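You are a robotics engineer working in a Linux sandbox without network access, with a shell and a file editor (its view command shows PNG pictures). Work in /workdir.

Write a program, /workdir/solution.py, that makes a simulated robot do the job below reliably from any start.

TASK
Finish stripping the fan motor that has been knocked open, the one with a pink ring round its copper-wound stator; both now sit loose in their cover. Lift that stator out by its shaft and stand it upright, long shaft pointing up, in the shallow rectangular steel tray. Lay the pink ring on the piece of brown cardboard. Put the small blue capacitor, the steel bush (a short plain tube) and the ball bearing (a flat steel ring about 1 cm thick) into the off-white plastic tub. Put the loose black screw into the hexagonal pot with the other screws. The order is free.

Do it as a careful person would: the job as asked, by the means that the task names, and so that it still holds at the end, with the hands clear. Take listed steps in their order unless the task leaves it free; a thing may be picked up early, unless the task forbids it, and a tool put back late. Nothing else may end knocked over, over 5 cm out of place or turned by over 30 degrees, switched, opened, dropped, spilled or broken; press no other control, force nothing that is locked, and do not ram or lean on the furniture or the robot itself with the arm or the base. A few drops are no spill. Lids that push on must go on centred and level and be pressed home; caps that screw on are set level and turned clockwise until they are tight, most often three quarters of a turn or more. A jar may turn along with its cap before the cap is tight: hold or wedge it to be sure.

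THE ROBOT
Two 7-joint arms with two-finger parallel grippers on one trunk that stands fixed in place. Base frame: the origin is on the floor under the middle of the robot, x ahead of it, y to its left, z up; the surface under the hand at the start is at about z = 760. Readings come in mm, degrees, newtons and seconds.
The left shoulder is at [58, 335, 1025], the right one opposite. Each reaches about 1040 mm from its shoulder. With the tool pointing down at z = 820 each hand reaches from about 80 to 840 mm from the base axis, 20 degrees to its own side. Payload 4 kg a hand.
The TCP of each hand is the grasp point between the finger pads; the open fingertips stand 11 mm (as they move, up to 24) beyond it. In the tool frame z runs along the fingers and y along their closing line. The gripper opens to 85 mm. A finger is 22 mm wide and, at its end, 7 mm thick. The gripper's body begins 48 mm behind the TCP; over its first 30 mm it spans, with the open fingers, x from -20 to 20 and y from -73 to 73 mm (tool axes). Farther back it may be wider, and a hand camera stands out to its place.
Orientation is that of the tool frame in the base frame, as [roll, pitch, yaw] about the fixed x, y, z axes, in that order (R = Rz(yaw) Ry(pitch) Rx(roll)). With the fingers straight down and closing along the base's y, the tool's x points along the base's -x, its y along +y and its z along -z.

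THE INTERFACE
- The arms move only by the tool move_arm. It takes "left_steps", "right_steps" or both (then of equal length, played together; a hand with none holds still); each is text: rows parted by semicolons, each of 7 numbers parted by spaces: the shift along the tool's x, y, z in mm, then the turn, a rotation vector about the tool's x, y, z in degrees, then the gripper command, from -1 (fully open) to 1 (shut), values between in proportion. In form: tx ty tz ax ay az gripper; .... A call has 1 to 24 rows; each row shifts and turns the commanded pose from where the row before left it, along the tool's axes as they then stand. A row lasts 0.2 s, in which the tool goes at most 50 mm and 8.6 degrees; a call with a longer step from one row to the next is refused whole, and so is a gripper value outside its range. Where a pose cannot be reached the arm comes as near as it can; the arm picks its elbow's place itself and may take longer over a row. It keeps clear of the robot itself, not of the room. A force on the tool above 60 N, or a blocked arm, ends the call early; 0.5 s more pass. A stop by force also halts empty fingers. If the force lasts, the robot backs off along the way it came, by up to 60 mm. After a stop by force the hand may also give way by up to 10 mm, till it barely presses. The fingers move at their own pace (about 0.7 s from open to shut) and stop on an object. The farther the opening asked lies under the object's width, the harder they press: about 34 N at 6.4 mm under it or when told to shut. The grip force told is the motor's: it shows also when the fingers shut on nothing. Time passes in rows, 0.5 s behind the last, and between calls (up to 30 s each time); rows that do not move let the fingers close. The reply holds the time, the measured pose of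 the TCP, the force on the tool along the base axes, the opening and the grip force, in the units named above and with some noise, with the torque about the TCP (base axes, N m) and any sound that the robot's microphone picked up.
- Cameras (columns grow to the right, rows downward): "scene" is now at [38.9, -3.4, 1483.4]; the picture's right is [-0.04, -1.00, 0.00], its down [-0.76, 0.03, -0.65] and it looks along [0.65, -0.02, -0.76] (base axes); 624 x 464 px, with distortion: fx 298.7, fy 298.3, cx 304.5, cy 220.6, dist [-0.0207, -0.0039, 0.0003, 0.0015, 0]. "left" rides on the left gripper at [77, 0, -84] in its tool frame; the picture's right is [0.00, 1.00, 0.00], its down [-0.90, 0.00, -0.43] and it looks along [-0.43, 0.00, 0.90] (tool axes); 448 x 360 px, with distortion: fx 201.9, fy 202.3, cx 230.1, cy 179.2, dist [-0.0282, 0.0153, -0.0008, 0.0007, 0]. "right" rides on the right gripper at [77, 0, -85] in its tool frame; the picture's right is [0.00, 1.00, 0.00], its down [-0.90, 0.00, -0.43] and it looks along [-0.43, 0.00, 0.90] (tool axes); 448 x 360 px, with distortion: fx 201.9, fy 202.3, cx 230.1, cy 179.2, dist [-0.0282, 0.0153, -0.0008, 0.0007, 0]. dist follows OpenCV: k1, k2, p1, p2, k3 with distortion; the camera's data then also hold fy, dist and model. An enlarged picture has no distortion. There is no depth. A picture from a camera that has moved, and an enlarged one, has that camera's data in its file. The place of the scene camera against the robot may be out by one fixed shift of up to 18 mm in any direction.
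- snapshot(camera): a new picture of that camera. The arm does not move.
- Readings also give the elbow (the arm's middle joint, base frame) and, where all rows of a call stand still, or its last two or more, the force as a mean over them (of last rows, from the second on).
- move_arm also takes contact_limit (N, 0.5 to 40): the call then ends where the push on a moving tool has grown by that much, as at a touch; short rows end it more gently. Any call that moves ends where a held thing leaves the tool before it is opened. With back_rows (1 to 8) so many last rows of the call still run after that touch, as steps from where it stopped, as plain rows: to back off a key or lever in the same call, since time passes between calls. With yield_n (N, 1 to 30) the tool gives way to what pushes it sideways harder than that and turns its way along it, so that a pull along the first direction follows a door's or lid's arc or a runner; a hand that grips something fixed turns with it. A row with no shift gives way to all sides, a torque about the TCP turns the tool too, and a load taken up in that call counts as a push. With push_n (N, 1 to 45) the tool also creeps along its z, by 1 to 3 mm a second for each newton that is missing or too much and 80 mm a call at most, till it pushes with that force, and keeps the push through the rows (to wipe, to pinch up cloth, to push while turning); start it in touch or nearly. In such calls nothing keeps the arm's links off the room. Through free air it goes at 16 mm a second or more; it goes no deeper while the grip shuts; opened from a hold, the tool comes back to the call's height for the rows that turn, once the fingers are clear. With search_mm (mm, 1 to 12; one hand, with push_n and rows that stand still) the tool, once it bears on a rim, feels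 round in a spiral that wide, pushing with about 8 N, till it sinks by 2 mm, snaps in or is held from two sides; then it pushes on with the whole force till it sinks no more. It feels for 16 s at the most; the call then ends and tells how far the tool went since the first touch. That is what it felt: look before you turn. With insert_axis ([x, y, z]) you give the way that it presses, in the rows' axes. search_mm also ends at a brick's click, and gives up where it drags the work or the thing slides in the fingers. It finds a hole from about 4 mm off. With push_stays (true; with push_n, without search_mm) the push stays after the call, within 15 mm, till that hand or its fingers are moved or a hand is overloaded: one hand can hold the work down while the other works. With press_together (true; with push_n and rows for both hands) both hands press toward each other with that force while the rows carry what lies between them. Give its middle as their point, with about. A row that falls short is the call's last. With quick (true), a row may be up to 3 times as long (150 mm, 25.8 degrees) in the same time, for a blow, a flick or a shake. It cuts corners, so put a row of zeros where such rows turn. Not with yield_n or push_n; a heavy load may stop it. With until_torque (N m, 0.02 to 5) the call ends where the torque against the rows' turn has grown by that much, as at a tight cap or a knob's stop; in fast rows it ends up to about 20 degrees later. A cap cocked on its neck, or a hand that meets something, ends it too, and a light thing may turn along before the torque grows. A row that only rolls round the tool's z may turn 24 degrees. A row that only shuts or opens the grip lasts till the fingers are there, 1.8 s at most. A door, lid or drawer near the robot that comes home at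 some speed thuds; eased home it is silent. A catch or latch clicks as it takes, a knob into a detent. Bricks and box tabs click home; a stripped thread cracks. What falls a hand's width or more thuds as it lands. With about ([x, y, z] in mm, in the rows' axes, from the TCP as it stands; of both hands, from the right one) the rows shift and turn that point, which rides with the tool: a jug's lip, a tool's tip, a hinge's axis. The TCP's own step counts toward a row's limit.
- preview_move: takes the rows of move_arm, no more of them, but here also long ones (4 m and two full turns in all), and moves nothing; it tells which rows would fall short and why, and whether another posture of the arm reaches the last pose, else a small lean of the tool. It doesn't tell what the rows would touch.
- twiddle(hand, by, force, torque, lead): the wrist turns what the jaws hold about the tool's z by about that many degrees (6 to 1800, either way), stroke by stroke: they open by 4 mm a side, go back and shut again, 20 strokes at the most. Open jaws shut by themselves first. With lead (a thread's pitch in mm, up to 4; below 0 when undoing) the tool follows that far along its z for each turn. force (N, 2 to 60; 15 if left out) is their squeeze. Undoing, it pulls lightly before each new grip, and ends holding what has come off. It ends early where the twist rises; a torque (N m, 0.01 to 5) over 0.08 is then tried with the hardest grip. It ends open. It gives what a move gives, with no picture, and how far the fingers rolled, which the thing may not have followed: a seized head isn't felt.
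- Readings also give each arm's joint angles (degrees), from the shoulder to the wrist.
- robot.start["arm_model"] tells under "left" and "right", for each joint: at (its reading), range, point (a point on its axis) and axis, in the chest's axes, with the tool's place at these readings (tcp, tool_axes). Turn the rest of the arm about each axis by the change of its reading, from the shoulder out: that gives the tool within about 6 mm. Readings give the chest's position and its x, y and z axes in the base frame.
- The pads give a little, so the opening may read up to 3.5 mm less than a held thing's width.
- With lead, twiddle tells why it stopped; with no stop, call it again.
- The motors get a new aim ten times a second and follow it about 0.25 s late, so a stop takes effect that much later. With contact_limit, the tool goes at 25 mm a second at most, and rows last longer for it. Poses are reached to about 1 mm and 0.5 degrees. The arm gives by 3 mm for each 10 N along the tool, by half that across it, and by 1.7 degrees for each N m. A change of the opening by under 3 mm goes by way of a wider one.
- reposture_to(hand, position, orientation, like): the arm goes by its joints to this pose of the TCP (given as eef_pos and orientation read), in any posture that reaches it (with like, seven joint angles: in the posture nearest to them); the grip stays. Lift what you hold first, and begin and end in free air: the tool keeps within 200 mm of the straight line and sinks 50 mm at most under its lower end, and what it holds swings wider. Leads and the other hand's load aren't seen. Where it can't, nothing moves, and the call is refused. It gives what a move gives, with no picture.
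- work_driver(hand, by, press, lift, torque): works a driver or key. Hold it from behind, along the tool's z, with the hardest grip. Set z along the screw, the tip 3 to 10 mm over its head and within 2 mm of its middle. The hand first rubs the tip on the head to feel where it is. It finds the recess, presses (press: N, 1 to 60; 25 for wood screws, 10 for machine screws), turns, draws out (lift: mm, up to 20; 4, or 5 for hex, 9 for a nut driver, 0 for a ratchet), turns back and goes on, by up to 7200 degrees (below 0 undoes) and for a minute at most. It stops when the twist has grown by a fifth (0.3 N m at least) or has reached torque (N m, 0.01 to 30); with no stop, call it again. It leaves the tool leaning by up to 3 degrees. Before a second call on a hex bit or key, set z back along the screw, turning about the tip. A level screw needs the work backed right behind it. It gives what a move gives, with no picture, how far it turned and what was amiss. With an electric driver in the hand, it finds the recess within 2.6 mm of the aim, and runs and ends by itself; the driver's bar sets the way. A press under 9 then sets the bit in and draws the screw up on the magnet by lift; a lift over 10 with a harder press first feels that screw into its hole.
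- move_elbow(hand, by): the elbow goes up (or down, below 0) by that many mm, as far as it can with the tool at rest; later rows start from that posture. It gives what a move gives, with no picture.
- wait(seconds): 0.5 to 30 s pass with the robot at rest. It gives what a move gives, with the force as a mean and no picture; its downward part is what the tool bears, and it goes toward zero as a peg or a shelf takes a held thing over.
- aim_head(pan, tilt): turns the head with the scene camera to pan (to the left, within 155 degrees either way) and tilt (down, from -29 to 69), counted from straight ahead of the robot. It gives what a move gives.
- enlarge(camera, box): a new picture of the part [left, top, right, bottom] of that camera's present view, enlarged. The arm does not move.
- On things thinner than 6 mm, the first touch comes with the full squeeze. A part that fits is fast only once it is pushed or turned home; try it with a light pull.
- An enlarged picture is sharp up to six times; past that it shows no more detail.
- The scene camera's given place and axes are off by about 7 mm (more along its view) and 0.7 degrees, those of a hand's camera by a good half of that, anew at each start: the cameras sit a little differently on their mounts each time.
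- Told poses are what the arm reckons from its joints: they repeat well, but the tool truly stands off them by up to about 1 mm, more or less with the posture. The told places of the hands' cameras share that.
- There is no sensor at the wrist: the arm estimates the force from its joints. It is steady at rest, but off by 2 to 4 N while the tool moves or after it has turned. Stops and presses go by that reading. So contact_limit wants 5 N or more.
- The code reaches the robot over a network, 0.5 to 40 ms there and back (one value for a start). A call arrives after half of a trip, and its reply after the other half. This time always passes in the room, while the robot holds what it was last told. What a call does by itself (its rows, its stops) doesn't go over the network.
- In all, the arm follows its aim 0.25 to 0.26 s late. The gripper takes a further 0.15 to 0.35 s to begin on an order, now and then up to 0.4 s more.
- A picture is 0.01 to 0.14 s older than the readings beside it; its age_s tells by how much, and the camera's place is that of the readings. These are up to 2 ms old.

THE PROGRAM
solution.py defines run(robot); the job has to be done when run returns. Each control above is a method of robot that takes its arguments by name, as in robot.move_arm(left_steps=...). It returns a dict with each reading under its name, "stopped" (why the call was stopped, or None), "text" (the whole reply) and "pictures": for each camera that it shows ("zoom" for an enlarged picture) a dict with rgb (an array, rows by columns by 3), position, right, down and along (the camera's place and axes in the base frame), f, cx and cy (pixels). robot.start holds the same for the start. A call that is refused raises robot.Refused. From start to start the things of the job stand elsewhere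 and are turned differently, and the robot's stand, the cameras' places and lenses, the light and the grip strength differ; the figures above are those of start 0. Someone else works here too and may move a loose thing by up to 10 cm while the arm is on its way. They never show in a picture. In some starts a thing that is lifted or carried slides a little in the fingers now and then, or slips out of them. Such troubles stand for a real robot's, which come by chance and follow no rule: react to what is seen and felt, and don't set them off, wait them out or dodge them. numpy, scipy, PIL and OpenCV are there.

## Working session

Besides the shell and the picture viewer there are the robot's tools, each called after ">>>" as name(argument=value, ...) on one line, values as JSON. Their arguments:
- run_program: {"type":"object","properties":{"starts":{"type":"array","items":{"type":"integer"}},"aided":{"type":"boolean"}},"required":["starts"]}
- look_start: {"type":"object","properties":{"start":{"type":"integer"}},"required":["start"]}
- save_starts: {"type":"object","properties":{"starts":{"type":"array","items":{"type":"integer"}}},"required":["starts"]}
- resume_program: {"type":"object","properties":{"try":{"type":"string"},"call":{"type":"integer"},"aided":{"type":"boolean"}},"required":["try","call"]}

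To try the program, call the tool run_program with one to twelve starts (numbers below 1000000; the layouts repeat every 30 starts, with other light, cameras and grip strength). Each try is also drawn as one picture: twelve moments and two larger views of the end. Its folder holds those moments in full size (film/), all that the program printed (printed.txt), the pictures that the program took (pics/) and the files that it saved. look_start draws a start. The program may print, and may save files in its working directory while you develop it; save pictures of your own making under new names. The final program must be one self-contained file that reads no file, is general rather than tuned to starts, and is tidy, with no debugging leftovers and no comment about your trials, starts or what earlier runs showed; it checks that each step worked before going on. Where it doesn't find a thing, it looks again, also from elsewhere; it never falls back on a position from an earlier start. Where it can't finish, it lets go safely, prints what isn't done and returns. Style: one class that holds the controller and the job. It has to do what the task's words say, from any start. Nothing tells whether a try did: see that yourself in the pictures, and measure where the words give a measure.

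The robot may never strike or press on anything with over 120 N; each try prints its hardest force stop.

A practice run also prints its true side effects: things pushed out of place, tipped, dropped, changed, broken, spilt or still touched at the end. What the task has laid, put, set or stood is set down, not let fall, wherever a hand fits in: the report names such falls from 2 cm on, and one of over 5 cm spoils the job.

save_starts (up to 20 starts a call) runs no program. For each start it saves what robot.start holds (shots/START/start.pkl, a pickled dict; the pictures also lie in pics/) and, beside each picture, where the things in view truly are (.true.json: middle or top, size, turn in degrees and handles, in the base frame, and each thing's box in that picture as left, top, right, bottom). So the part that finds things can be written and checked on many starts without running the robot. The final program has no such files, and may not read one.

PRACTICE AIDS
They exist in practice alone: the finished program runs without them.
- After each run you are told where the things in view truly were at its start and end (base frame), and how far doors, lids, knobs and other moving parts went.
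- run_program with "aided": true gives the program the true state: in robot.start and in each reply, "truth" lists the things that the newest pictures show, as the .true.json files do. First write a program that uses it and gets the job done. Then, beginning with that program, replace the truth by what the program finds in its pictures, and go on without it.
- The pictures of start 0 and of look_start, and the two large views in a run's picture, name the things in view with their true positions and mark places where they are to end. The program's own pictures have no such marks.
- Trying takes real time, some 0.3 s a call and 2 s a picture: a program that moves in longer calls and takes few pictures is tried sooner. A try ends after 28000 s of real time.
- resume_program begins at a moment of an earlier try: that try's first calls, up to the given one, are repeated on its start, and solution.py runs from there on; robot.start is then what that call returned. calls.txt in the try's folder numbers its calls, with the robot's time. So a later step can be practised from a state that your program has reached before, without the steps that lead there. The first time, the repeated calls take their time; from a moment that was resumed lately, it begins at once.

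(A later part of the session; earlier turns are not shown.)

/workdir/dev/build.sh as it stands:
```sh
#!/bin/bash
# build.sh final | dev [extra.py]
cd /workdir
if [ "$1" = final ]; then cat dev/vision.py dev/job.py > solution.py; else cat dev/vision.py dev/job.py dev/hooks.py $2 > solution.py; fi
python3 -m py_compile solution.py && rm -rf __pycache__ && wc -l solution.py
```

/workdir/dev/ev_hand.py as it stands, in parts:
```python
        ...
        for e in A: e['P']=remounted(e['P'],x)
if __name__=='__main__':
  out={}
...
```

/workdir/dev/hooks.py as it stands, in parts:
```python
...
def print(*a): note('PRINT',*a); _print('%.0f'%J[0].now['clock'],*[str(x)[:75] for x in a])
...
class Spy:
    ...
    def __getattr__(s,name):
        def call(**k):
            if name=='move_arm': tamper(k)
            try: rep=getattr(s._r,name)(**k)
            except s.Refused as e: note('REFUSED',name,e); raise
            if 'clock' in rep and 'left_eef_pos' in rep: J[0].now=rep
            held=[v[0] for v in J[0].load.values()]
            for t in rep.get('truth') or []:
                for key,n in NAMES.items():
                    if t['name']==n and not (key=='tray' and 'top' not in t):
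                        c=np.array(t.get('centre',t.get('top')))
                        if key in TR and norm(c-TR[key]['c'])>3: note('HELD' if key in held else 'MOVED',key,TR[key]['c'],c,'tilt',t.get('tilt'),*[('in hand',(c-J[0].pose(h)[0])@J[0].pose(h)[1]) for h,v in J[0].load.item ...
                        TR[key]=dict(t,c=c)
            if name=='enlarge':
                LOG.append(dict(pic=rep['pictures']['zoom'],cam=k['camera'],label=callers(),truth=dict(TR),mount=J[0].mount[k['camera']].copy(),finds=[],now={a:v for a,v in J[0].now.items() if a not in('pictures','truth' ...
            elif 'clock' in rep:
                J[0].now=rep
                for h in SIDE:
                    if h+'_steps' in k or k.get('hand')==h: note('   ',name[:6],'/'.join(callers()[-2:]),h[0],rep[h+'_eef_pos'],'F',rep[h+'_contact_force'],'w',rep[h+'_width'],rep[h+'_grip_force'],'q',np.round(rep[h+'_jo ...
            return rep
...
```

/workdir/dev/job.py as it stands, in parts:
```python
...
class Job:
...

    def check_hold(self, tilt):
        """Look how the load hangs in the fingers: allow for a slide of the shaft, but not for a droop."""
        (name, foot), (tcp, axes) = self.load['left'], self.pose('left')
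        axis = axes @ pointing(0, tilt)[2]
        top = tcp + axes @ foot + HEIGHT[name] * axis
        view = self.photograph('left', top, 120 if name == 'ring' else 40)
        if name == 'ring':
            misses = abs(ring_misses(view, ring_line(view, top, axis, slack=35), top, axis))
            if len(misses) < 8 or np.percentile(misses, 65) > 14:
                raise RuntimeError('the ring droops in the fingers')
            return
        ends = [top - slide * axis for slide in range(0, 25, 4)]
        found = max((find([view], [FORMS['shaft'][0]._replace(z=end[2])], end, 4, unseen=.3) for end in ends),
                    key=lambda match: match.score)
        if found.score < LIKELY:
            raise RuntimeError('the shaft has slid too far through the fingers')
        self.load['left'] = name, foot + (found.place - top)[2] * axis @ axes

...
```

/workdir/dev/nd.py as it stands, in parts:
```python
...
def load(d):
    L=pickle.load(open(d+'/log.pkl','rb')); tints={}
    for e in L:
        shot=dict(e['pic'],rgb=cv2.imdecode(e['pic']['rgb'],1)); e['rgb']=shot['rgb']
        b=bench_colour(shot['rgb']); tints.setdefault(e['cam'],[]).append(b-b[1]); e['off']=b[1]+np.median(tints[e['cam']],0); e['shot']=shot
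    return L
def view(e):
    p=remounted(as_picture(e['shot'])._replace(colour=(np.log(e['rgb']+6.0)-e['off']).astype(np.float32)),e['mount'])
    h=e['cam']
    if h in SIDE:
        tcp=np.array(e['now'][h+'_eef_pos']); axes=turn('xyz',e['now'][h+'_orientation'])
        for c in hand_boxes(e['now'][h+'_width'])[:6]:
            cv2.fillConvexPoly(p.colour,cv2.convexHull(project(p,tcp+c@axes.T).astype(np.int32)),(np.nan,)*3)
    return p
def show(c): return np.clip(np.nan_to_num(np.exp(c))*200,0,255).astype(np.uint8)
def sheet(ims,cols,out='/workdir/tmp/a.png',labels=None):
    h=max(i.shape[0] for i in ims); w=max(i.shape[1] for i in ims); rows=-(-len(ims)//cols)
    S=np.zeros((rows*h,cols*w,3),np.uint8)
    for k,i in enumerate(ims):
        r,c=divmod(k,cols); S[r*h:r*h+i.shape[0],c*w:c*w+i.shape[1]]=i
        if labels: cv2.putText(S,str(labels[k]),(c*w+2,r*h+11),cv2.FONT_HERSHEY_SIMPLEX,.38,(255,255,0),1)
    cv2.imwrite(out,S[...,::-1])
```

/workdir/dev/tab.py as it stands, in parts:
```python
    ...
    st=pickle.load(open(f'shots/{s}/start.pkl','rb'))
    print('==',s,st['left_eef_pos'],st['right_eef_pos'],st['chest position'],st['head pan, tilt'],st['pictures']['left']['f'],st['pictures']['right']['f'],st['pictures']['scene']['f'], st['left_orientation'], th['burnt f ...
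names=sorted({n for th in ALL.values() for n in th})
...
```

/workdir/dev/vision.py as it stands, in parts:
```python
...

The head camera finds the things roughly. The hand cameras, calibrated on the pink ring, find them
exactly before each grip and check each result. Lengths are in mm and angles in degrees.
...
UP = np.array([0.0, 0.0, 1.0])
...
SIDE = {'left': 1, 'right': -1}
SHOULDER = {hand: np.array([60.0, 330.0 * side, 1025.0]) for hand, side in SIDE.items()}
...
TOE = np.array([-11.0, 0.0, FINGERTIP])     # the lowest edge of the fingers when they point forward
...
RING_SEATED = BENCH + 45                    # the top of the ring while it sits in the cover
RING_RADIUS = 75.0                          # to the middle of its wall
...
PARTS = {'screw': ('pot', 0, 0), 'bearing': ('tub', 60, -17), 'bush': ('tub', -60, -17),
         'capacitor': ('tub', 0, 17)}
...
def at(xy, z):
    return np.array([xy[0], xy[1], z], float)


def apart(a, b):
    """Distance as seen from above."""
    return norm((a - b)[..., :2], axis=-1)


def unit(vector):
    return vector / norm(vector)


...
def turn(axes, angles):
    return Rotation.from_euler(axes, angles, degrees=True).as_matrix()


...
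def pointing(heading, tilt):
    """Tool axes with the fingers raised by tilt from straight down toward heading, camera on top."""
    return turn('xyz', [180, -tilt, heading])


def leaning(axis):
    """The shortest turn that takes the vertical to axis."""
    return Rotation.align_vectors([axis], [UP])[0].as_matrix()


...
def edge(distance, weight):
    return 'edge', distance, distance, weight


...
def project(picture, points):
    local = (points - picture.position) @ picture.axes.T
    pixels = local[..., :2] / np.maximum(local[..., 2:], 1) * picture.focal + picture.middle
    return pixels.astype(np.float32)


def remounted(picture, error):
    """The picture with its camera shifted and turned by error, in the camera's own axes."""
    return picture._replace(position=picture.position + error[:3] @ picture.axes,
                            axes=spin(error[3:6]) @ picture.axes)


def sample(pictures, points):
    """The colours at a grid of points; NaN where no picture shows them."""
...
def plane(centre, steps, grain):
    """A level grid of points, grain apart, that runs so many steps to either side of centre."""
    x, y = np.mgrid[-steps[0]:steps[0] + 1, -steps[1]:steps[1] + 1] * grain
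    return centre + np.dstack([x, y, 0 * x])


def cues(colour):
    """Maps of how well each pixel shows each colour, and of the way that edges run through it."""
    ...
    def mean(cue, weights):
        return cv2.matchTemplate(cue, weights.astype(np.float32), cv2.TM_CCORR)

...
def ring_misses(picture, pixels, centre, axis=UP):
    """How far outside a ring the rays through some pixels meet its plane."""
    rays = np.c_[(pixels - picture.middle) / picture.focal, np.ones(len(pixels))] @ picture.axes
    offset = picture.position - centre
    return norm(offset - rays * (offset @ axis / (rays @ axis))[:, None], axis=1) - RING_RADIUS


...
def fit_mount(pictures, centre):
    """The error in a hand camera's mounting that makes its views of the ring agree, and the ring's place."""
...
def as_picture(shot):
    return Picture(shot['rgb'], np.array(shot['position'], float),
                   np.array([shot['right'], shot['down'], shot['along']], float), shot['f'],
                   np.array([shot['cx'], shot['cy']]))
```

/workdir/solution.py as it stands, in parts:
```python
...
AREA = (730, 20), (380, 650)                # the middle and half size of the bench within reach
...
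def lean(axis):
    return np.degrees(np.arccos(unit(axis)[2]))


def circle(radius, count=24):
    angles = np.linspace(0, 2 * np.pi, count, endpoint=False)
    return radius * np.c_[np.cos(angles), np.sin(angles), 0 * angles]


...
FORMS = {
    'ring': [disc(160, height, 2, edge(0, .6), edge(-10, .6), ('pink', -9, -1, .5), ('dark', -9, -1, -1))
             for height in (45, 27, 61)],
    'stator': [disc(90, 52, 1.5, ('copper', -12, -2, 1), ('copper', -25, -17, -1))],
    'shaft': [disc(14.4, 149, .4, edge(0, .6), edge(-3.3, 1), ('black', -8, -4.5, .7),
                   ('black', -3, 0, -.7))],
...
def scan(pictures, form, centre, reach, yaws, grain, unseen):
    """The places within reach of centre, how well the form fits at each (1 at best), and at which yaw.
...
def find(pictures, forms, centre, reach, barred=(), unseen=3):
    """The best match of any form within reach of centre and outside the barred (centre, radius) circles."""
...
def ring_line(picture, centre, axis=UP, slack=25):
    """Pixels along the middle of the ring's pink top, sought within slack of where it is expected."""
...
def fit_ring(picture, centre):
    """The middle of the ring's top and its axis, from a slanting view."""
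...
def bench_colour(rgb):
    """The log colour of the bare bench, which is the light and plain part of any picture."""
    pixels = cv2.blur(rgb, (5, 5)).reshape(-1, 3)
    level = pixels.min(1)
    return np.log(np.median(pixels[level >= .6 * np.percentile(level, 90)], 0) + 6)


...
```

```bash
cd /workdir; cat > tmp/pot.py <<'E'
exec(open('/workdir/dev/nd.py').read())
import json
POT={20:(607,-65),21:(607,35),22:(607,-15),23:(657,-15),24:(607,-65),25:(657,35),26:(607,-15),27:(607,-15),28:(607,-15),29:(607,-15),45:(607,35),49:(607,35)}
ims=[];lab=[]
for s,p in POT.items():
    d=glob.glob('runs/02[12]_start%d'%s)[0]; c=at(p,788); got=[]
    for f in sorted(glob.glob(d+'/pics/*_zoom.json')):
        j=json.load(open(f)); j['rgb']=cv2.imread(f[:-4]+'png')[...,::-1]; P=as_picture(j)
        q=project(P,at(p,800)); h,w=j['rgb'].shape[:2]
        if apart(P.position,c)<20 and P.position[2]>1050: got.append((f,P))
    for f,P in (got[0],got[-1]):
        im=cv2.remap(np.ascontiguousarray(P.colour),project(P,plane(c,(110,110),.36)),None,cv2.INTER_CUBIC)
        ims.append(np.clip(im*1.5,0,255).astype(np.uint8)); lab.append('%d #%s'%(s,f.split('/')[-1][:3]))
sheet(ims,6,labels=lab)
E
python3 tmp/pot.py
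```

```text
(no output)
```

View /workdir/tmp/a.png

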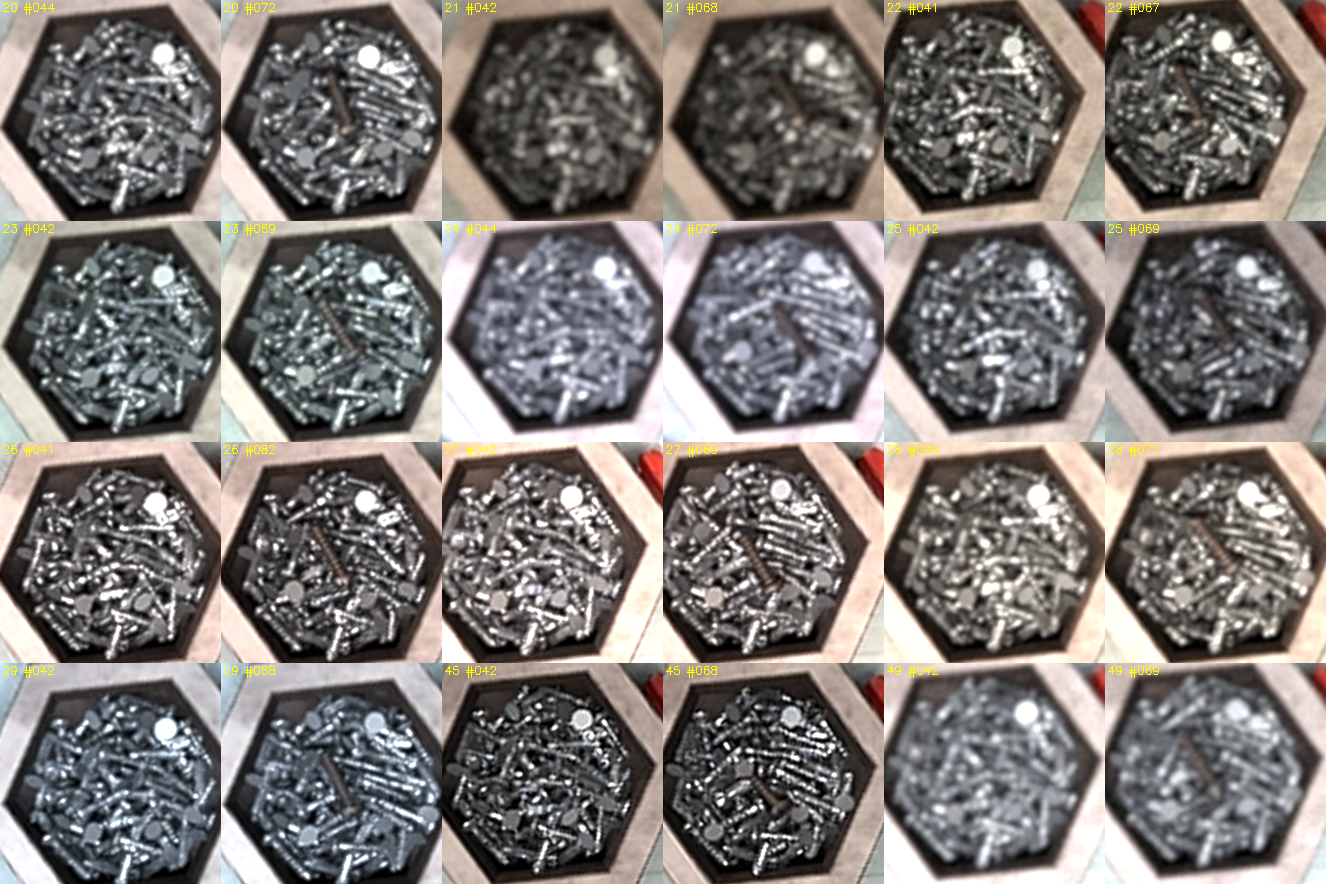

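```bash
cd /workdir; cat > tmp/seq.py <<'E'
exec(open('/workdir/dev/nd.py').read())
s=sys.argv[1]; d=glob.glob('runs/02[12]_start'+s)[0]
T={int(l.split()[0]):l.split()[1] for l in open(d+'/calls.txt') if l.split()[0].isdigit()}
ims=[];lab=[]
for f in sorted(glob.glob(d+'/pics/*_zoom.png')):
    n=int(f.split('/')[-1][:3])
    if n<70: continue
    im=cv2.imread(f)[...,::-1]; k=min(130/im.shape[1],108/im.shape[0]); ims.append(cv2.resize(im,None,fx=k,fy=k,interpolation=cv2.INTER_AREA)); lab.append('%d %ss'%(n,T.get(n,'').split('.')[0]))
sheet(ims,11,out='/workdir/tmp/s%s.png'%s,labels=lab)
E
for s in 22 24 26 28; do python3 tmp/seq.py $s; done
```

```text
(no output)
```

View /workdir/tmp/s22.png

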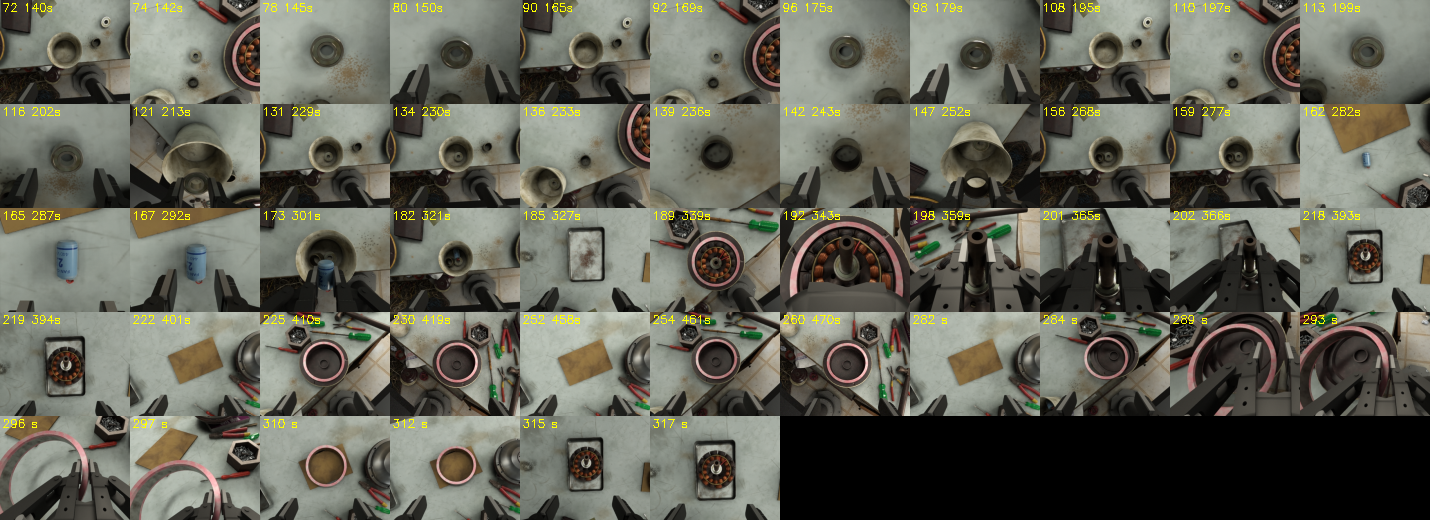

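View /workdir/tmp/s24.png

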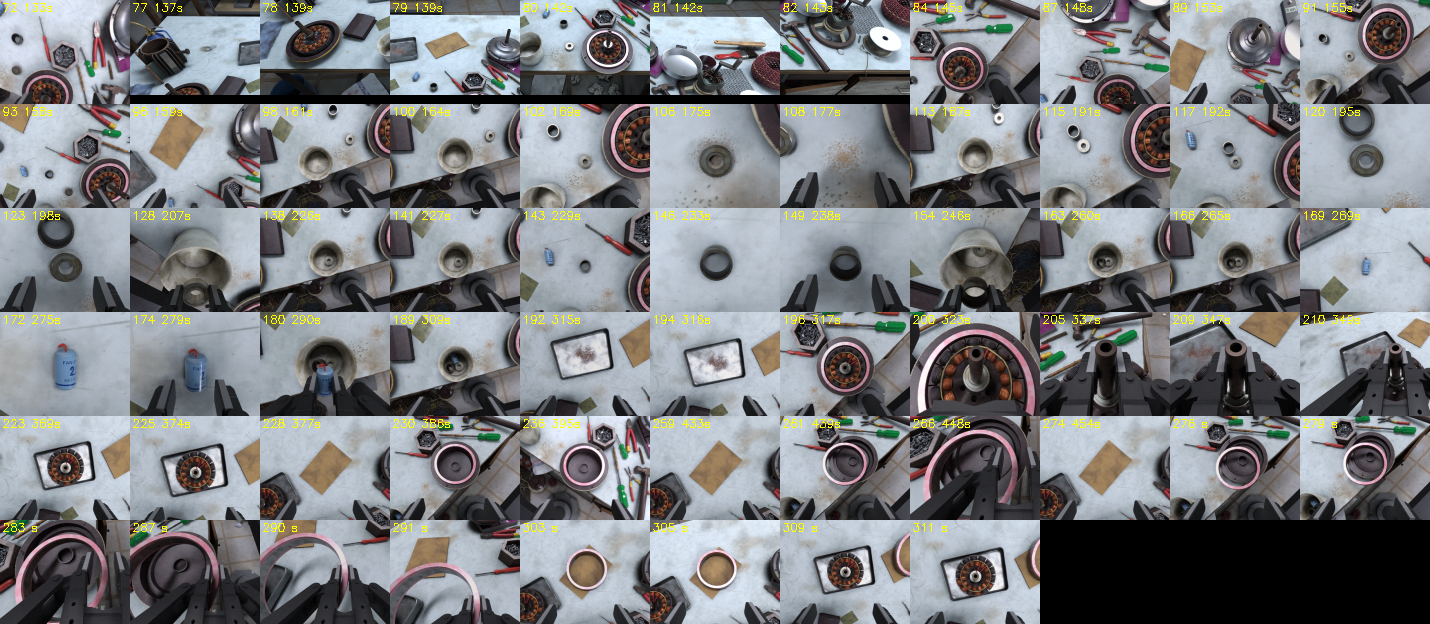

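View /workdir/tmp/s26.png

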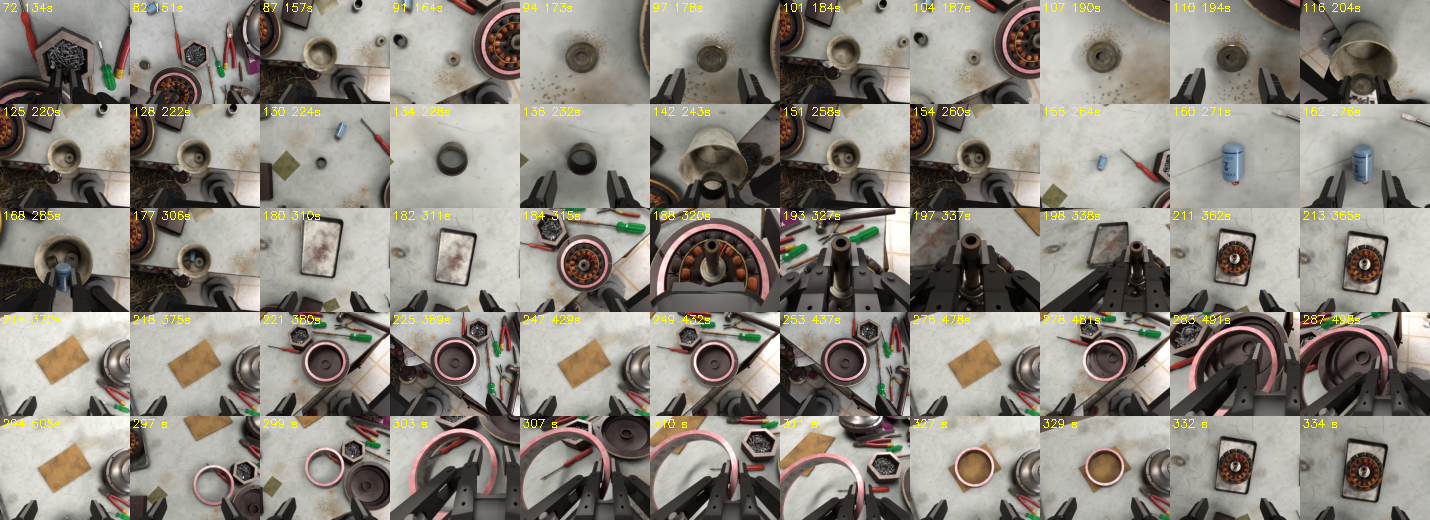

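View /workdir/tmp/s28.png

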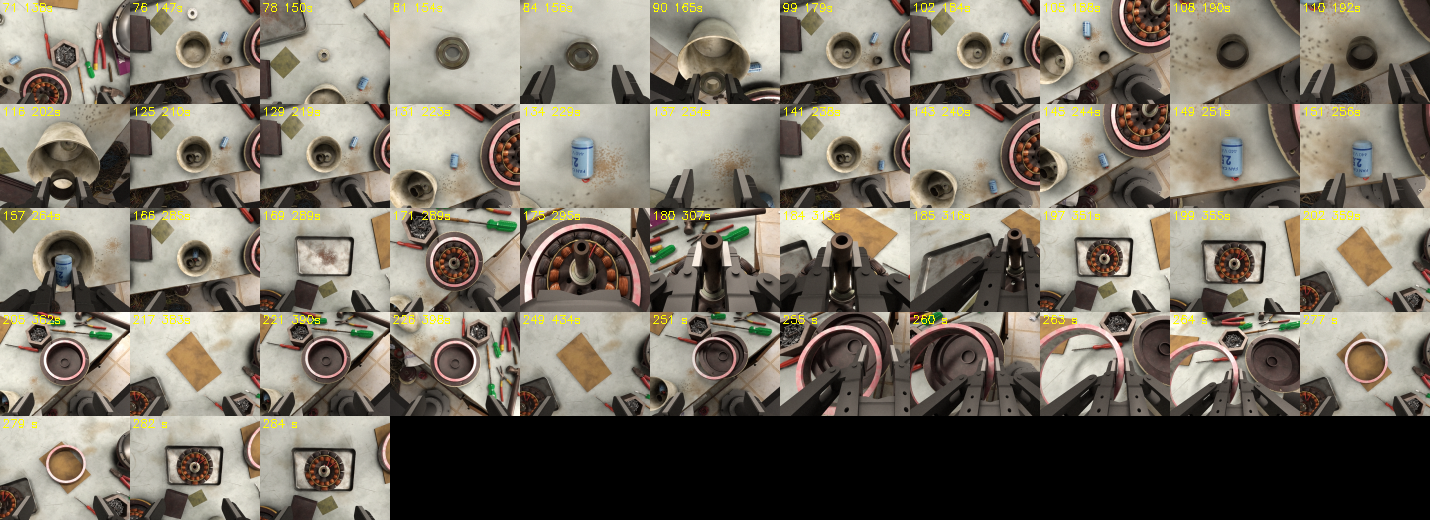

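```bash
cd /workdir; cp solution.py dev/solution_022.py; cat >> dev/nd.py <<'E'
import json
def raw(d):
    """pictures of a run without a log: {n: Picture}, tints per camera guessed from the camera's place"""
    out={}; tints={}
    for f in sorted(glob.glob(d+'/pics/*_zoom.json')):
        j=json.load(open(f)); j['rgb']=np.ascontiguousarray(cv2.imread(f[:-4]+'png')[...,::-1]); n=int(f.split('/')[-1][:3])
        b=bench_colour(j['rgb']); cam='scene' if j['position'][2]>1400 else 'hand'
        tints.setdefault(cam,[]).append(b-b[1]); off=b[1]+(np.median(tints[cam],0) if cam=='scene' else np.median(tints[cam][-9:],0))
        out[n]=as_picture(j)._replace(colour=(np.log(j['rgb']+6.0)-off).astype(np.float32))
    return out
def terms(pics,f):
    out=[]
    for m in f.form.marks:
        _,s,_=scan(pics,f.form._replace(marks=(m,)),f.place,0,np.array([f.yaw]),f.form.grain,0); out.append('%s(%g):%.2f'%(m[0],m[1],np.sqrt(max((1-s.max())**2-.01,0))))
    return ' '.join(out)
E
cat > tmp/d.py <<'E'
exec(open('/workdir/dev/nd.py').read())
TUB={20:(423,305),21:(414,437),22:(426,300),23:(467,288),24:(440,227),25:(484,447),26:(414,367),27:(447,294),28:(474,260),29:(420,423)}
for s,p in TUB.items():
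    R=raw('runs/022_start%d'%s); ov=list(R.values())[:6]
    a=find(ov,FORMS['tub'],*AREA); b=find(ov,FORMS['tub'],p,30); c=find(ov,FORMS['tub'],*AREA,[(b.place,60)])
    print(s,'true %.2f'%b.score,terms(ov,b),'| next %.2f'%c.score,c.place)
R=raw('runs/022_start26')
for n in (91,94,97,104,107,110):
    f=find([R[n]],FORMS['bearing'],(479,136),25,unseen=.7); print(n,'%.2f'%f.score,f.place,terms([R[n]],f))
ims=[show(R[n].colour) for n in (97,110)]
R=raw('runs/022_start28')
for n in (205,221):
    f=find([R[n]],FORMS['ring'],(450,-20),45); c,a=fit_ring(R[n],f.place); print(n,'%.2f'%f.score,f.place,c,lean(a))
    im=show(R[n].colour)
    for q in ring_line(R[n],f.place): cv2.circle(im,tuple(q.astype(int).tolist()),2,(0,255,0),-1)
    ims.append(im)
sheet([cv2.resize(i,None,fx=.75,fy=.75) for i in ims],4)
E
python3 tmp/d.py
```

```text
20 true 0.76 edge(0):0.19 cream(-25):0.03 dark(-10):0.06 | next 0.78 [ 449.7 -604.2  847. ]
21 true 0.77 edge(0):0.16 cream(-25):0.05 dark(-10):0.10 | next 0.27 [ 425.6 -465.1  847. ]
22 true 0.79 edge(0):0.16 cream(-25):0.04 dark(-10):0.08 | next 0.27 [1089.8 -520.5  847. ]
23 true 0.74 edge(0):0.19 cream(-25):0.06 dark(-10):0.09 | next 0.27 [ 481. -535.  847.]
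24 true 0.74 edge(0):0.21 cream(-25):0.05 dark(-10):0.10 | next 0.82 [ 450.4 -597.5  847. ]
25 true 0.80 edge(0):0.11 cream(-25):0.03 dark(-10):0.12 | next 0.36 [438.7 409.6 847. ]
26 true 0.71 edge(0):0.25 cream(-25):0.04 dark(-10):0.06 | next 0.25 [ 420.7 -506.9  847. ]
27 true 0.71 edge(0):0.22 cream(-25):0.09 dark(-10):0.07 | next 0.27 [ 451.3 -553.   847. ]
28 true 0.76 edge(0):0.17 cream(-25):0.08 dark(-10):0.11 | next 0.28 [ 481.3 -537.   847. ]
29 true 0.80 edge(0):0.12 cream(-25):0.04 dark(-10):0.12 | next 0.29 [ 439.1 -519.9  847. ]
91 0.60 [478.5 136.9 771. ] edge(0):0.36 edge(-10):0.16 dark(-6):0.00 bare(9):0.00 dark(9):0.00
94 0.55 [479.7 137.  771. ] edge(0):0.09 edge(-10):0.41 dark(-6):0.15 bare(9):0.00 dark(9):0.00
97 0.21 [483.8 136.4 771. ] edge(0):0.26 edge(-10):0.62 dark(-6):0.48 bare(9):0.01 dark(9):0.01
104 0.60 [478.2 137.5 771. ] edge(0):0.35 edge(-10):0.17 dark(-6):0.00 bare(9):0.00 dark(9):0.00
107 0.50 [480.  135.3 771. ] edge(0):0.16 edge(-10):0.45 dark(-6):0.11 bare(9):0.00 dark(9):0.00
110 0.29 [480.8 131.4 771. ] edge(0):0.17 edge(-10):0.51 dark(-6):0.45 bare(9):0.00 dark(9):0.00
205 0.75 [455.2 -21.3 805. ] [454.5 -20.2 807.8] 9.734517300533532e-06
221 0.79 [454.9 -20.2 805. ] [454.2 -19.3 807.3] 3.280091236557045e-05
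```

View /workdir/tmp/a.png

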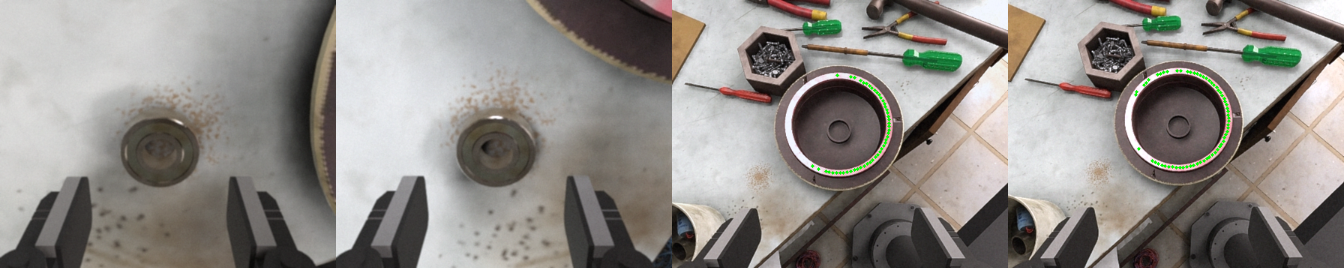

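```bash
cd /workdir; cat > tmp/d.py <<'E'
exec(open('/workdir/dev/nd.py').read())
R=raw('runs/022_start28'); K=list(R); print(K[:18],[R[k].position.round() for k in K[6:13]])
for a in (6,7):
    c=at(find([R[K[a]]],FORMS['ring'],(450,-20),45).place,RING_SEATED); m,c=fit_mount([R[k] for k in K[a:a+4]],c); print(m.round(2),c)
    for n in (205,221):
        for dt in (-.03,0,.03):
            P=remounted(R[n],m); P=P._replace(colour=P.colour+np.float32([dt,0,0])); f=find([P],FORMS['ring'],(450,-20),45); cc,ax=fit_ring(P,f.place); print(n,dt,'%.2f'%f.score,f.place,cc,'%.1f'%lean(ax))
E
python3 tmp/d.py
cat > dev/ev_conf.py <<'E'
exec(open('/workdir/dev/nd.py').read())
from multiprocessing import Pool
def one(d):
    try: L=load(d)
    except Exception: return []
    out=[]
    for i,e in enumerate(L):
        if 'confirm' in e['label'] and 'pick' in e['label'] and e['finds']:
            k,s,pl,yaw,c,reach=e['finds'][0]; v=view(e); form=[f for f in FORMS[k] if abs(f.z-pl[2])<.5][0]
            t=e['truth'].get(k); here=t is not None and apart(t['c'],c)<10
            pos=form._replace(marks=[m for m in form.marks if m[3]>0]); first=form._replace(marks=[(*form.marks[0][:3],1)])
            dim=form._replace(marks=[edge(0,.7),('bare',-3,-1,-.7)])
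            r=[find([v],[f],c,reach,unseen=.7) for f in (form,pos,first,dim)]
            out.append((d[5:],i,k,form.z,reach,here,[x.score for x in r],[apart(x.place,c) for x in r]))
    return out
if __name__=='__main__':
    cv2.setNumThreads(1)
    A=sum(Pool(6).map(one,sorted(glob.glob('runs/01[2369]_*')+glob.glob('runs/020_*'))),[]); pickle.dump(A,open('tmp/conf.pkl','wb'))
    np.set_printoptions(precision=2)
    for k in PARTS:
        S=np.array([a[6] for a in A if a[2]==k and a[6][0]>.2]); D=np.array([a[7] for a in A if a[2]==k and a[6][0]>.2])
        print(k,len(S),'min',S.min(0),'p10',np.percentile(S,10,axis=0),'maxoff',D.max(0))
        for a in A:
            if a[2]==k and a[6][0]<.33: print('    ',a[:6],np.array(a[6]),np.array(a[7]).round())
E
nproc; time python3 dev/ev_conf.py
```

```text
[7, 8, 9, 10, 11, 12, 17, 19, 21, 24, 26, 33, 35, 38, 40, 44, 47, 51] [array([ 374.,   70., 1113.]), array([ 370.,   53., 1113.]), array([ 376.,   20., 1099.]), array([ 490.,  -52., 1164.]), array([ 405.,   51., 1099.]), array([ 367.,  -90., 1112.]), array([ 396.,  -88., 1098.])]
[ 1.4  3.3  2.3  0.  -0.1  0.2] [450.7 -18.9 805. ]
205 -0.03 0.72 [451. -20. 805.] [451.1 -19.7 804.8] 0.0
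205 0 0.75 [451. -20. 805.] [451.1 -19.5 805.3] 0.0
205 0.03 0.77 [451. -20. 805.] [451.  -19.3 805.8] 0.0
221 -0.03 0.77 [450.7 -18.8 805. ] [450.8 -18.7 804.4] 0.0
221 0 0.80 [450.8 -18.9 805. ] [450.8 -18.6 804.7] 0.0
221 0.03 0.83 [450.8 -18.9 805. ] [450.8 -18.5 805. ] 0.0
[2.7 2.2 2.  0.2 0.  0.1] [449.8 -19.2 805. ]
205 -0.03 0.73 [450.3 -20.4 805. ] [450.5 -20.2 804.3] 0.0
205 0 0.75 [450.4 -20.4 805. ] [450.5 -20.  804.7] 0.0
205 0.03 0.77 [450.4 -20.3 805. ] [450.5 -19.8 805.4] 0.0
221 -0.03 0.77 [450.  -19.2 805. ] [450.3 -19.3 803.8] 0.0
221 0 0.80 [450.  -19.2 805. ] [450.2 -19.1 804.2] 0.0
221 0.03 0.83 [450.1 -19.1 805. ] [450.2 -18.9 804.6] 0.0
2
screw 99 min [0.2  0.27 0.39 0.52] p10 [0.54 0.54 0.6  0.69] maxoff [24.36 25.64 27.17 33.5 ]
     ('013_start5', 17, 'screw', 764.0, 15, np.False_) [-0.16 -0.18  0.06  0.04] [21. 22. 19. 18.]
     ('013_start6', 17, 'screw', 764.0, 15, np.False_) [-0.15 -0.22  0.08  0.04] [21. 22. 24. 11.]
     ('013_start8', 18, 'screw', 764.0, 15, np.False_) [-0.19 -0.22  0.1   0.04] [22. 22. 25. 18.]
     ('016_start16', 18, 'screw', 764.0, 15, np.False_) [-0.22 -0.27  0.11  0.04] [22. 22. 25. 10.]
     ('016_start16', 36, 'screw', 764.0, 15, np.True_) [0.28 0.3  0.47 0.6 ] [1. 1. 2. 1.]
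     ('016_start16', 44, 'screw', 764.0, 15, np.True_) [0.26 0.27 0.46 0.59] [1. 1. 6. 2.]
     ('016_start32', 32, 'screw', 764.0, 15, np.False_) [0.12 0.22 0.55 0.68] [23. 18.  3.  3.]
     ('019_start47', 18, 'screw', 764.0, 24, np.False_) [0.2  0.28 0.39 0.52] [24. 26. 27. 34.]
bearing 112 min [0.28 0.36 0.71 0.47] p10 [0.37 0.61 0.78 0.64] maxoff [1.96 2.   2.08 3.32]
     ('012_start0', 23, 'bearing', 771.0, 15, np.True_) [0.3  0.36 0.71 0.7 ] [0. 0. 1. 0.]
     ('020_start35', 28, 'bearing', 771.0, 24, np.True_) [0.28 0.56 0.83 0.85] [0. 0. 0. 0.]
     ('020_start35', 32, 'bearing', 771.0, 24, np.True_) [0.29 0.57 0.83 0.84] [1. 1. 1. 1.]
     ('020_start39', 23, 'bearing', 771.0, 24, np.False_) [-0.03  0.06  0.4   0.57] [33. 31. 30. 30.]
     ('020_start46', 23, 'bearing', 771.0, 24, np.False_) [0.12 0.11 0.1  0.05] [35. 34. 27. 26.]
     ('020_start46', 28, 'bearing', 771.0, 24, np.True_) [0.32 0.68 0.81 0.82] [1. 1. 1. 1.]
bush 100 min [0.39 0.39 0.52 0.59] p10 [0.62 0.63 0.66 0.71] maxoff [11.54 11.54 11.46 11.38]
     ('013_start1', 31, 'bush', 780.0, 15, np.False_) [-0.18 -0.19  0.1   0.06] [23. 20.  6. 12.]
     ('020_start36', 30, 'bush', 780.0, 24, np.False_) [-0.02 -0.1   0.08  0.04] [36. 36. 26. 10.]
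capacitor 98 min [ 0.28  0.19 -0.    0.07] p10 [0.69 0.74 0.75 0.68] maxoff [35.29 35.23 20.36 25.83]
     ('013_start13', 36, 'capacitor', 770.0, 15, np.False_) [ 0.28  0.19 -0.    0.19] [28. 28. 20.  6.]
real	1m19.207s
user	2m33.822s
sys	0m1.190s
```

```bash
cd /workdir; python3 - <<'E'
import glob
d='runs/022_start28'
P=sorted(f.split('/')[-1][:3] for f in glob.glob(d+'/pics/*_zoom.png')); k=0
for l in open(d+'/calls.txt'):
    l=l.strip(); x=''
    if 'enlarge' in l: x=P[k]; k+=1
    if l.split()[0].isdigit() and 178<=int(l.split()[0])<=215: print(l[:150],x)
E
dev/build.sh dev
```

```text
178 302.8 s move_arm 
179 305.9 s move_arm 
180 307.2 s move_arm 
181 308.8 s move_arm 
182 310.1 s move_arm 
183 311.9 s move_arm 
184 313.6 s move_arm 
185 316.4 s move_arm 
186 316.4 s enlarge 217
187 321.0 s move_arm 
188 331.7 s reposture_to 
189 331.7 s enlarge 221
190 334.0 s move_arm 
191 334.7 s move_arm 
192 337.8 s move_arm 
193 344.5 s reposture_to 
194 344.6 s enlarge 226
195 347.0 s move_arm 
196 348.6 s move_arm 
197 351.9 s move_arm 
198 353.4 s move_arm 
199 355.0 s move_arm 
200 356.5 s move_arm 
201 357.8 s move_arm 
202 359.0 s move_arm 
203 359.7 s move_arm 
204 360.4 s move_arm 
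205 362.4 s move_arm 
206 364.3 s move_arm 
207 365.9 s move_arm 
208 367.0 s move_arm 
209 368.7 s move_arm 
210 370.3 s move_arm 
211 374.0 s reposture_to 
212 375.5 s move_arm 
213 377.1 s move_arm 
214 380.1 s move_arm 
215 380.2 s enlarge 249
1116 solution.py
```

>>> run_program(starts=[28], aided=true)

```text
start 28: the program ran to its end; ended at 382 s after 223 calls; force stops 0; side effects: none; picture: runs/023_start28/film.png
truly, at the start (base frame, mm): burnt fan stator middle [450.0, -20.0, 837.0], turned -90.0 degrees; parts tray top [739.0, 386.0, 764.0], turned 94.0 degrees; old fan rotor ring middle [450.0, -20.0, 792.0], turned -90.0 degrees; cardboard piece middle [825.0, 124.0, 762.0], turned 24.0 degrees; old capacitor middle [503.0, 141.0, 770.0], turned 149.0 degrees; plastic tub middle [474.0, 260.0, 803.0], turned -139.0 degrees; steel bush middle [417.0, 134.0, 770.0], turned -104.0 degrees; ball bearing middle [602.0, 242.0, 765.0], turned 97.0 degrees; thick cover screw middle [469.0, -338.0, 765.0], turned -110.0 degrees; hexagonal pot middle [607.0, -15.0, 780.0], turned -84.0 degrees; rewound fan bottom cover middle [450.0, -20.0, 778.0], turned -90.0 degrees; long screwdriver middle [502.0, -162.0, 773.0], turned 41.0 degrees; slot insulating paper middle [600.0, 362.0, 760.0], its own corners [[555.0, 377.0, 760.0], [595.0, 314.0, 760.0], [646.0, 347.0, 760.0], [605.0, 410.0, 760.0]], 100% lying open; long-nose pliers handle middle [493.0, -232.0, 764.0], turned to 24.0 degrees (shut 0.0, open 24.0); leather wallet middle [572.0, 462.0, 774.0], turned -104.0 degrees; claw hammer middle [476.0, -287.0, 784.0], turned -162.0 degrees
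truly, at the end (base frame, mm): burnt fan stator middle [736.0, 384.0, 836.0], turned -34.0 degrees; parts tray top [739.0, 386.0, 764.0], turned 94.0 degrees; old fan rotor ring middle [828.0, 117.0, 777.0], turned -78.0 degrees; cardboard piece middle [825.0, 124.0, 762.0], turned 24.0 degrees; old capacitor middle [497.0, 257.0, 780.0], turned -172.0 degrees; plastic tub middle [474.0, 260.0, 803.0], turned -139.0 degrees; steel bush middle [469.0, 280.0, 780.0], turned -141.0 degrees; ball bearing middle [467.0, 250.0, 769.0], turned 156.0 degrees; hexagonal pot middle [607.0, -15.0, 780.0], turned -84.0 degrees; bunch of burnt copper wire middle [546.0, -441.0, 879.0], turned 180.0 degrees; rewound fan stator middle [490.0, 620.0, 837.0], turned -90.0 degrees; bunch of burnt copper wire middle [546.0, -403.0, 879.0], turned 90.0 degrees; winding wire spool middle [486.0, -591.0, 787.0], turned -90.0 degrees; bunch of burnt copper wire middle [584.0, -441.0, 879.0], turned -90.0 degrees; winder crank middle [563.0, -424.0, 867.0], turned to 0.0 degrees (shut 0.0, open 360.0); steel pin middle [422.0, -561.0, 762.0], turned 60.0 degrees
truly, parts that move: long-nose pliers handle turns from 0 (shut) to 24 (open) degrees: 24 at the start, 24 to 24 on the way, 24 at the end; winder crank turns from 0 (shut) to 360 (open) degrees: 0 at the start, 0 to 0 on the way, 0 at the end; combination pliers handle turns from 0 (shut) to 32 (open) degrees: 0 at the start, 0 to 0 on the way, 0 at the end
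382 Done.
real 493
```

```bash
cd /workdir; sed -n '171,180p' runs/022_start28/calls.txt; grep FIT_ runs/023_start28/trace.txt | cut -c1-150; cat > tmp/d.py <<'E'
exec(open('/workdir/dev/nd.py').read())
R=raw('runs/022_start28'); K=list(R); r=np.random.default_rng(0)
m=np.array([2.7,2.2,2,.2,0,.1])
for n in (205,221):
    out=[]
    for k in range(40):
        P=remounted(R[n],m+r.normal(size=6)*[.5,.5,.5,.05,.05,.05]); P=P._replace(colour=P.colour+np.float32(r.normal(size=3)*.02))
        cc,ax=fit_ring(P,np.array([450.4,-20.4,805])+r.normal(size=3)*[.5,.5,0]); out.append((lean(ax),cc[2]))
    out=np.array(out); print(n,out.min(0),out.max(0),(out[:,0]>3).sum())
E
python3 tmp/d.py
```

```text
171 289.9 s move_arm
172 291.9 s move_arm
173 291.9 s enlarge
174 295.2 s move_arm
175 295.3 s enlarge
176 297.1 s move_arm
177 301.2 s reposture_to
178 302.8 s move_arm
179 305.9 s move_arm
180 307.2 s move_arm
  39.4 FIT_MOUNT ([2.53, 2.44, 2.08, 0.18, 0.04, -0.03], array([449.9, -19.3, 805. ]), array([-0.1,  0.7, 13. ])) 0.0s
  64.1 FIT_MOUNT ([-0.11, -1.49, 2.74, 0.31, -0.06, 0.08], array([449.7, -19.6, 805. ]), array([-0.3,  0.4, 13. ])) 0.0s
 279.9 FIT_RING (array([450.3, -20. , 804.9]), 'lean 0.0') 0.0s
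 331.9 FIT_RING (array([446.9,  26. , 821.2]), 'lean 0.0') 0.0s
 375.1 FIT_RING (array([828.4, 118.9, 788.9]), 'lean 0.0') 0.0s
205 [  0.  787.7] [  6.6 806.7] 1
221 [  0.  802.9] [  0.  805.3] 0
```

```bash
cd /workdir; cat > dev/ev_line.py <<'E'
exec(open('/workdir/dev/nd.py').read())
import os
def make(base,thr):
    def ring_line(picture, centre, axis=UP, slack=25):
        radii = RING_RADIUS + np.arange(-slack - 8, slack + 8, .25)
        points = centre + (circle(1, 90) @ leaning(axis).T)[:, None] * radii[:, None]
        colour = sample([picture], points)
        level = np.exp(colour[..., 0]) * (base + cues(colour)['pink'])
        slope = np.nan_to_num(gaussian_filter1d(level, 3, order=1))
        band = np.sqrt(np.maximum(slope[:, :-40], 0) * np.maximum(-slope[:, 40:], 0))
        clear = band.max(1) > thr * np.percentile(band.max(1), 90)
        return project(picture, points[clear, band[clear].argmax(1) + 20])
    return ring_line
C=[]
for d in sorted(glob.glob('runs/01[2369]_*')+glob.glob('runs/020_*')):
    try: L=load(d)
    except Exception: continue
    for i,e in enumerate(L):
        if 'move_ring' in e['label'] and 'look' in e['label'] and 'unseat_ring' not in e['label'] and e['finds'] and e['finds'][0][0]=='ring':
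            k,s,pl,yaw,c,reach=e['finds'][0]
            if s>.5 and apart(pl,c)<15: C.append((d[5:],i,view(e),pl,e['truth']['ring']['c'],e['truth']['ring'].get('tilt')))
R=raw('runs/022_start28')
for k in range(20): C.append(('022_28',205,remounted(R[205],np.array([2.53,2.44,2.08,.18,.04,-.03])),np.array([450.4,-20.4,805]),np.array([450,-20,792.]),0))
print(len(C))
for base,thr in ((.3,.3),(.3,.15),(.6,.25),(1,.25),(1,.35)):
    ring_line=make(base,thr); r=np.random.default_rng(0); E=[]; bad={}
    for d,i,v,pl,c,t in C:
        for k in range(3):
            P=v._replace(colour=v.colour+np.float32(r.normal(size=3)*.02)); top,ax=fit_ring(P,pl+r.normal(size=3)*[.7,.7,0]); mid=top-12.5*ax
            E.append((apart(mid,c),abs(mid[2]-c[2]),abs(lean(ax)-t)))
            if E[-1][1]>3.5 or E[-1][2]>3.5: bad[d,i]=(t,np.round(E[-1]).tolist())
    E=np.array(E); print(base,thr,'mean',E.mean(0).round(2).tolist(),'max',E.max(0),bad,flush=True)
E
time python3 dev/ev_line.py
```

```text
161
0.3 0.3 mean [1.11, 0.67, 0.12] max [4.9 9.4 5.4] {('013_start10', 58): (0, [3.0, 4.0, 0.0]), ('013_start13', 70): (0, [2.0, 2.0, 5.0]), ('020_start39', 66): (0, [0.0, 4.0, 3.0]), ('020_start42', 57): (4, [1.0, 4.0, 4.0]), ('020_start42', 63): (0, [3.0, 4.0, 0.0]), ('020_start44', 61): (0, [3.0, 0.0, 4.0]), ('022_28', 205): (0, [4.0, 9.0, 4.0])}
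0.3 0.15 mean [1.64, 2.93, 1.05] max [ 8.8 23.8 13. ] {('012_start0', 45): (0, [7.0, 20.0, 13.0]), ('013_start10', 51): (0, [5.0, 17.0, 9.0]), ('013_start10', 58): (0, [3.0, 4.0, 0.0]), ('013_start13', 70): (0, [2.0, 3.0, 5.0]), ('020_start39', 57): (0, [7.0, 18.0, 7.0]), ('020_start42', 47): (0, [6.0, 20.0, 8.0]), ('020_start42', 50): (0, [7.0, 20.0, 8.0]), ('020_start42', 57): (4, [2.0, 3.0, 4.0]), ('022_28', 205): (0, [4.0, 18.0, 8.0])}
0.6 0.25 mean [1.09, 0.61, 0.04] max [3.6 3.7 4. ] {('013_start10', 58): (0, [2.0, 4.0, 0.0]), ('020_start42', 57): (4, [1.0, 4.0, 4.0])}
1 0.25 mean [1.07, 0.54, 0.03] max [3.3 2.8 1. ] {}
1 0.35 mean [1.07, 0.55, 0.03] max [3.4 2.7 1. ] {}
real	1m30.634s
user	1m29.133s
sys	0m0.818s
```

```bash
cd /workdir; cat > tmp/d.py <<'E'
src=open('/workdir/dev/ev_line.py').read(); exec(src[:src.index('C=[]')])
import re
M={.3:[],1:[]}; H=[]
for d in sorted(glob.glob('runs/01[369]_*')+glob.glob('runs/02[03]_*')):
    L=load(d); T=open(d+'/trace.txt').read().split('\n')
    for h in SIDE:
        E=[e for e in L if 'calibrate' in e['label'] and e['cam']==h][-4:]; c=at(E[0]['finds'][0][2],805); ms=[]
        for b in M:
            ring_line=make(b,.3); m,cc=fit_mount([view(e) for e in E],c); M[b].append(np.r_[(cc-E[0]['truth']['ring']['c'])[:2],m])
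    for i,e in enumerate(L):
        if 'check_hold' in e['label'] and 'move_ring' in e['label']:
            tcp=np.array(e['now']['left_eef_pos']); axes=turn('xyz',e['now']['left_orientation'])
            tilt=np.interp(apart(e['truth']['cardboard']['c'],SHOULDER['left']),(780,950),(42,58))
            level=pointing(0,tilt); reach=RING_RADIUS*level[:,1]-level[:,1]+9*unit(at(level[:,2],0))-level@TOE
            foot=-reach@level; axis=axes@level[2]; top=tcp+axes@foot+25*axis; v=view(e)
            H.append('%s:%d %s'%(d[-2:],i,'/'.join('%.0f'%np.percentile(abs(ring_misses(v,make(b,.3)(v,top,axis,slack=35),top,axis)),65) for b in M)))
for b in M: A=np.array(M[b]); print(b,A[:,:2].mean(0).round(2).tolist(),A[:,:2].std(0).round(2).tolist(),abs(A[:,:2]).max(0))
print(abs(np.array(M[1])-M[.3]).max(0).round(2).tolist()); print(', '.join(H))
E
python3 tmp/d.py
```

```text
0.3 [-0.43, -0.09] [0.67, 0.85] [2.2 2.5]
1 [-0.42, -0.06] [0.67, 0.81] [2.1 2.5]
[0.13, 0.41, 0.6, 0.51, 0.56, 0.06, 0.11, 0.13]
15:62 15/17, 15:65 4/4, 15:66 5/6, 31:62 15/15, 31:63 16/19, 31:67 3/3, 31:68 3/3, 33:76 11/11, 33:79 7/7, 33:80 5/6, 40:78 3/3, 40:89 4/4, 40:90 8/8, 43:70 21/21, 43:74 0/0, 43:78 8/7, 43:79 6/6, 47:67 2/2, 47:71 4/3, 47:72 4/4, 30:58 2/2, 30:59 2/2, 34:54 4/4, 34:55 3/3, 35:62 9/9, 35:63 9/9, 36:59 7/7, 36:60 7/7, 37:52 3/3, 37:53 2/2, 38:53 3/3, 38:54 3/3, 39:62 4/4, 39:63 4/4, 41:70 3/3, 41:71 3/3, 42:55 14/12, 42:59 3/3, 42:60 2/2, 44:57 6/6, 44:58 6/6, 46:59 7/7, 46:60 6/6, 48:53 7/7, 48:54 6/6, 28:53 7/7, 28:54 6/6
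```

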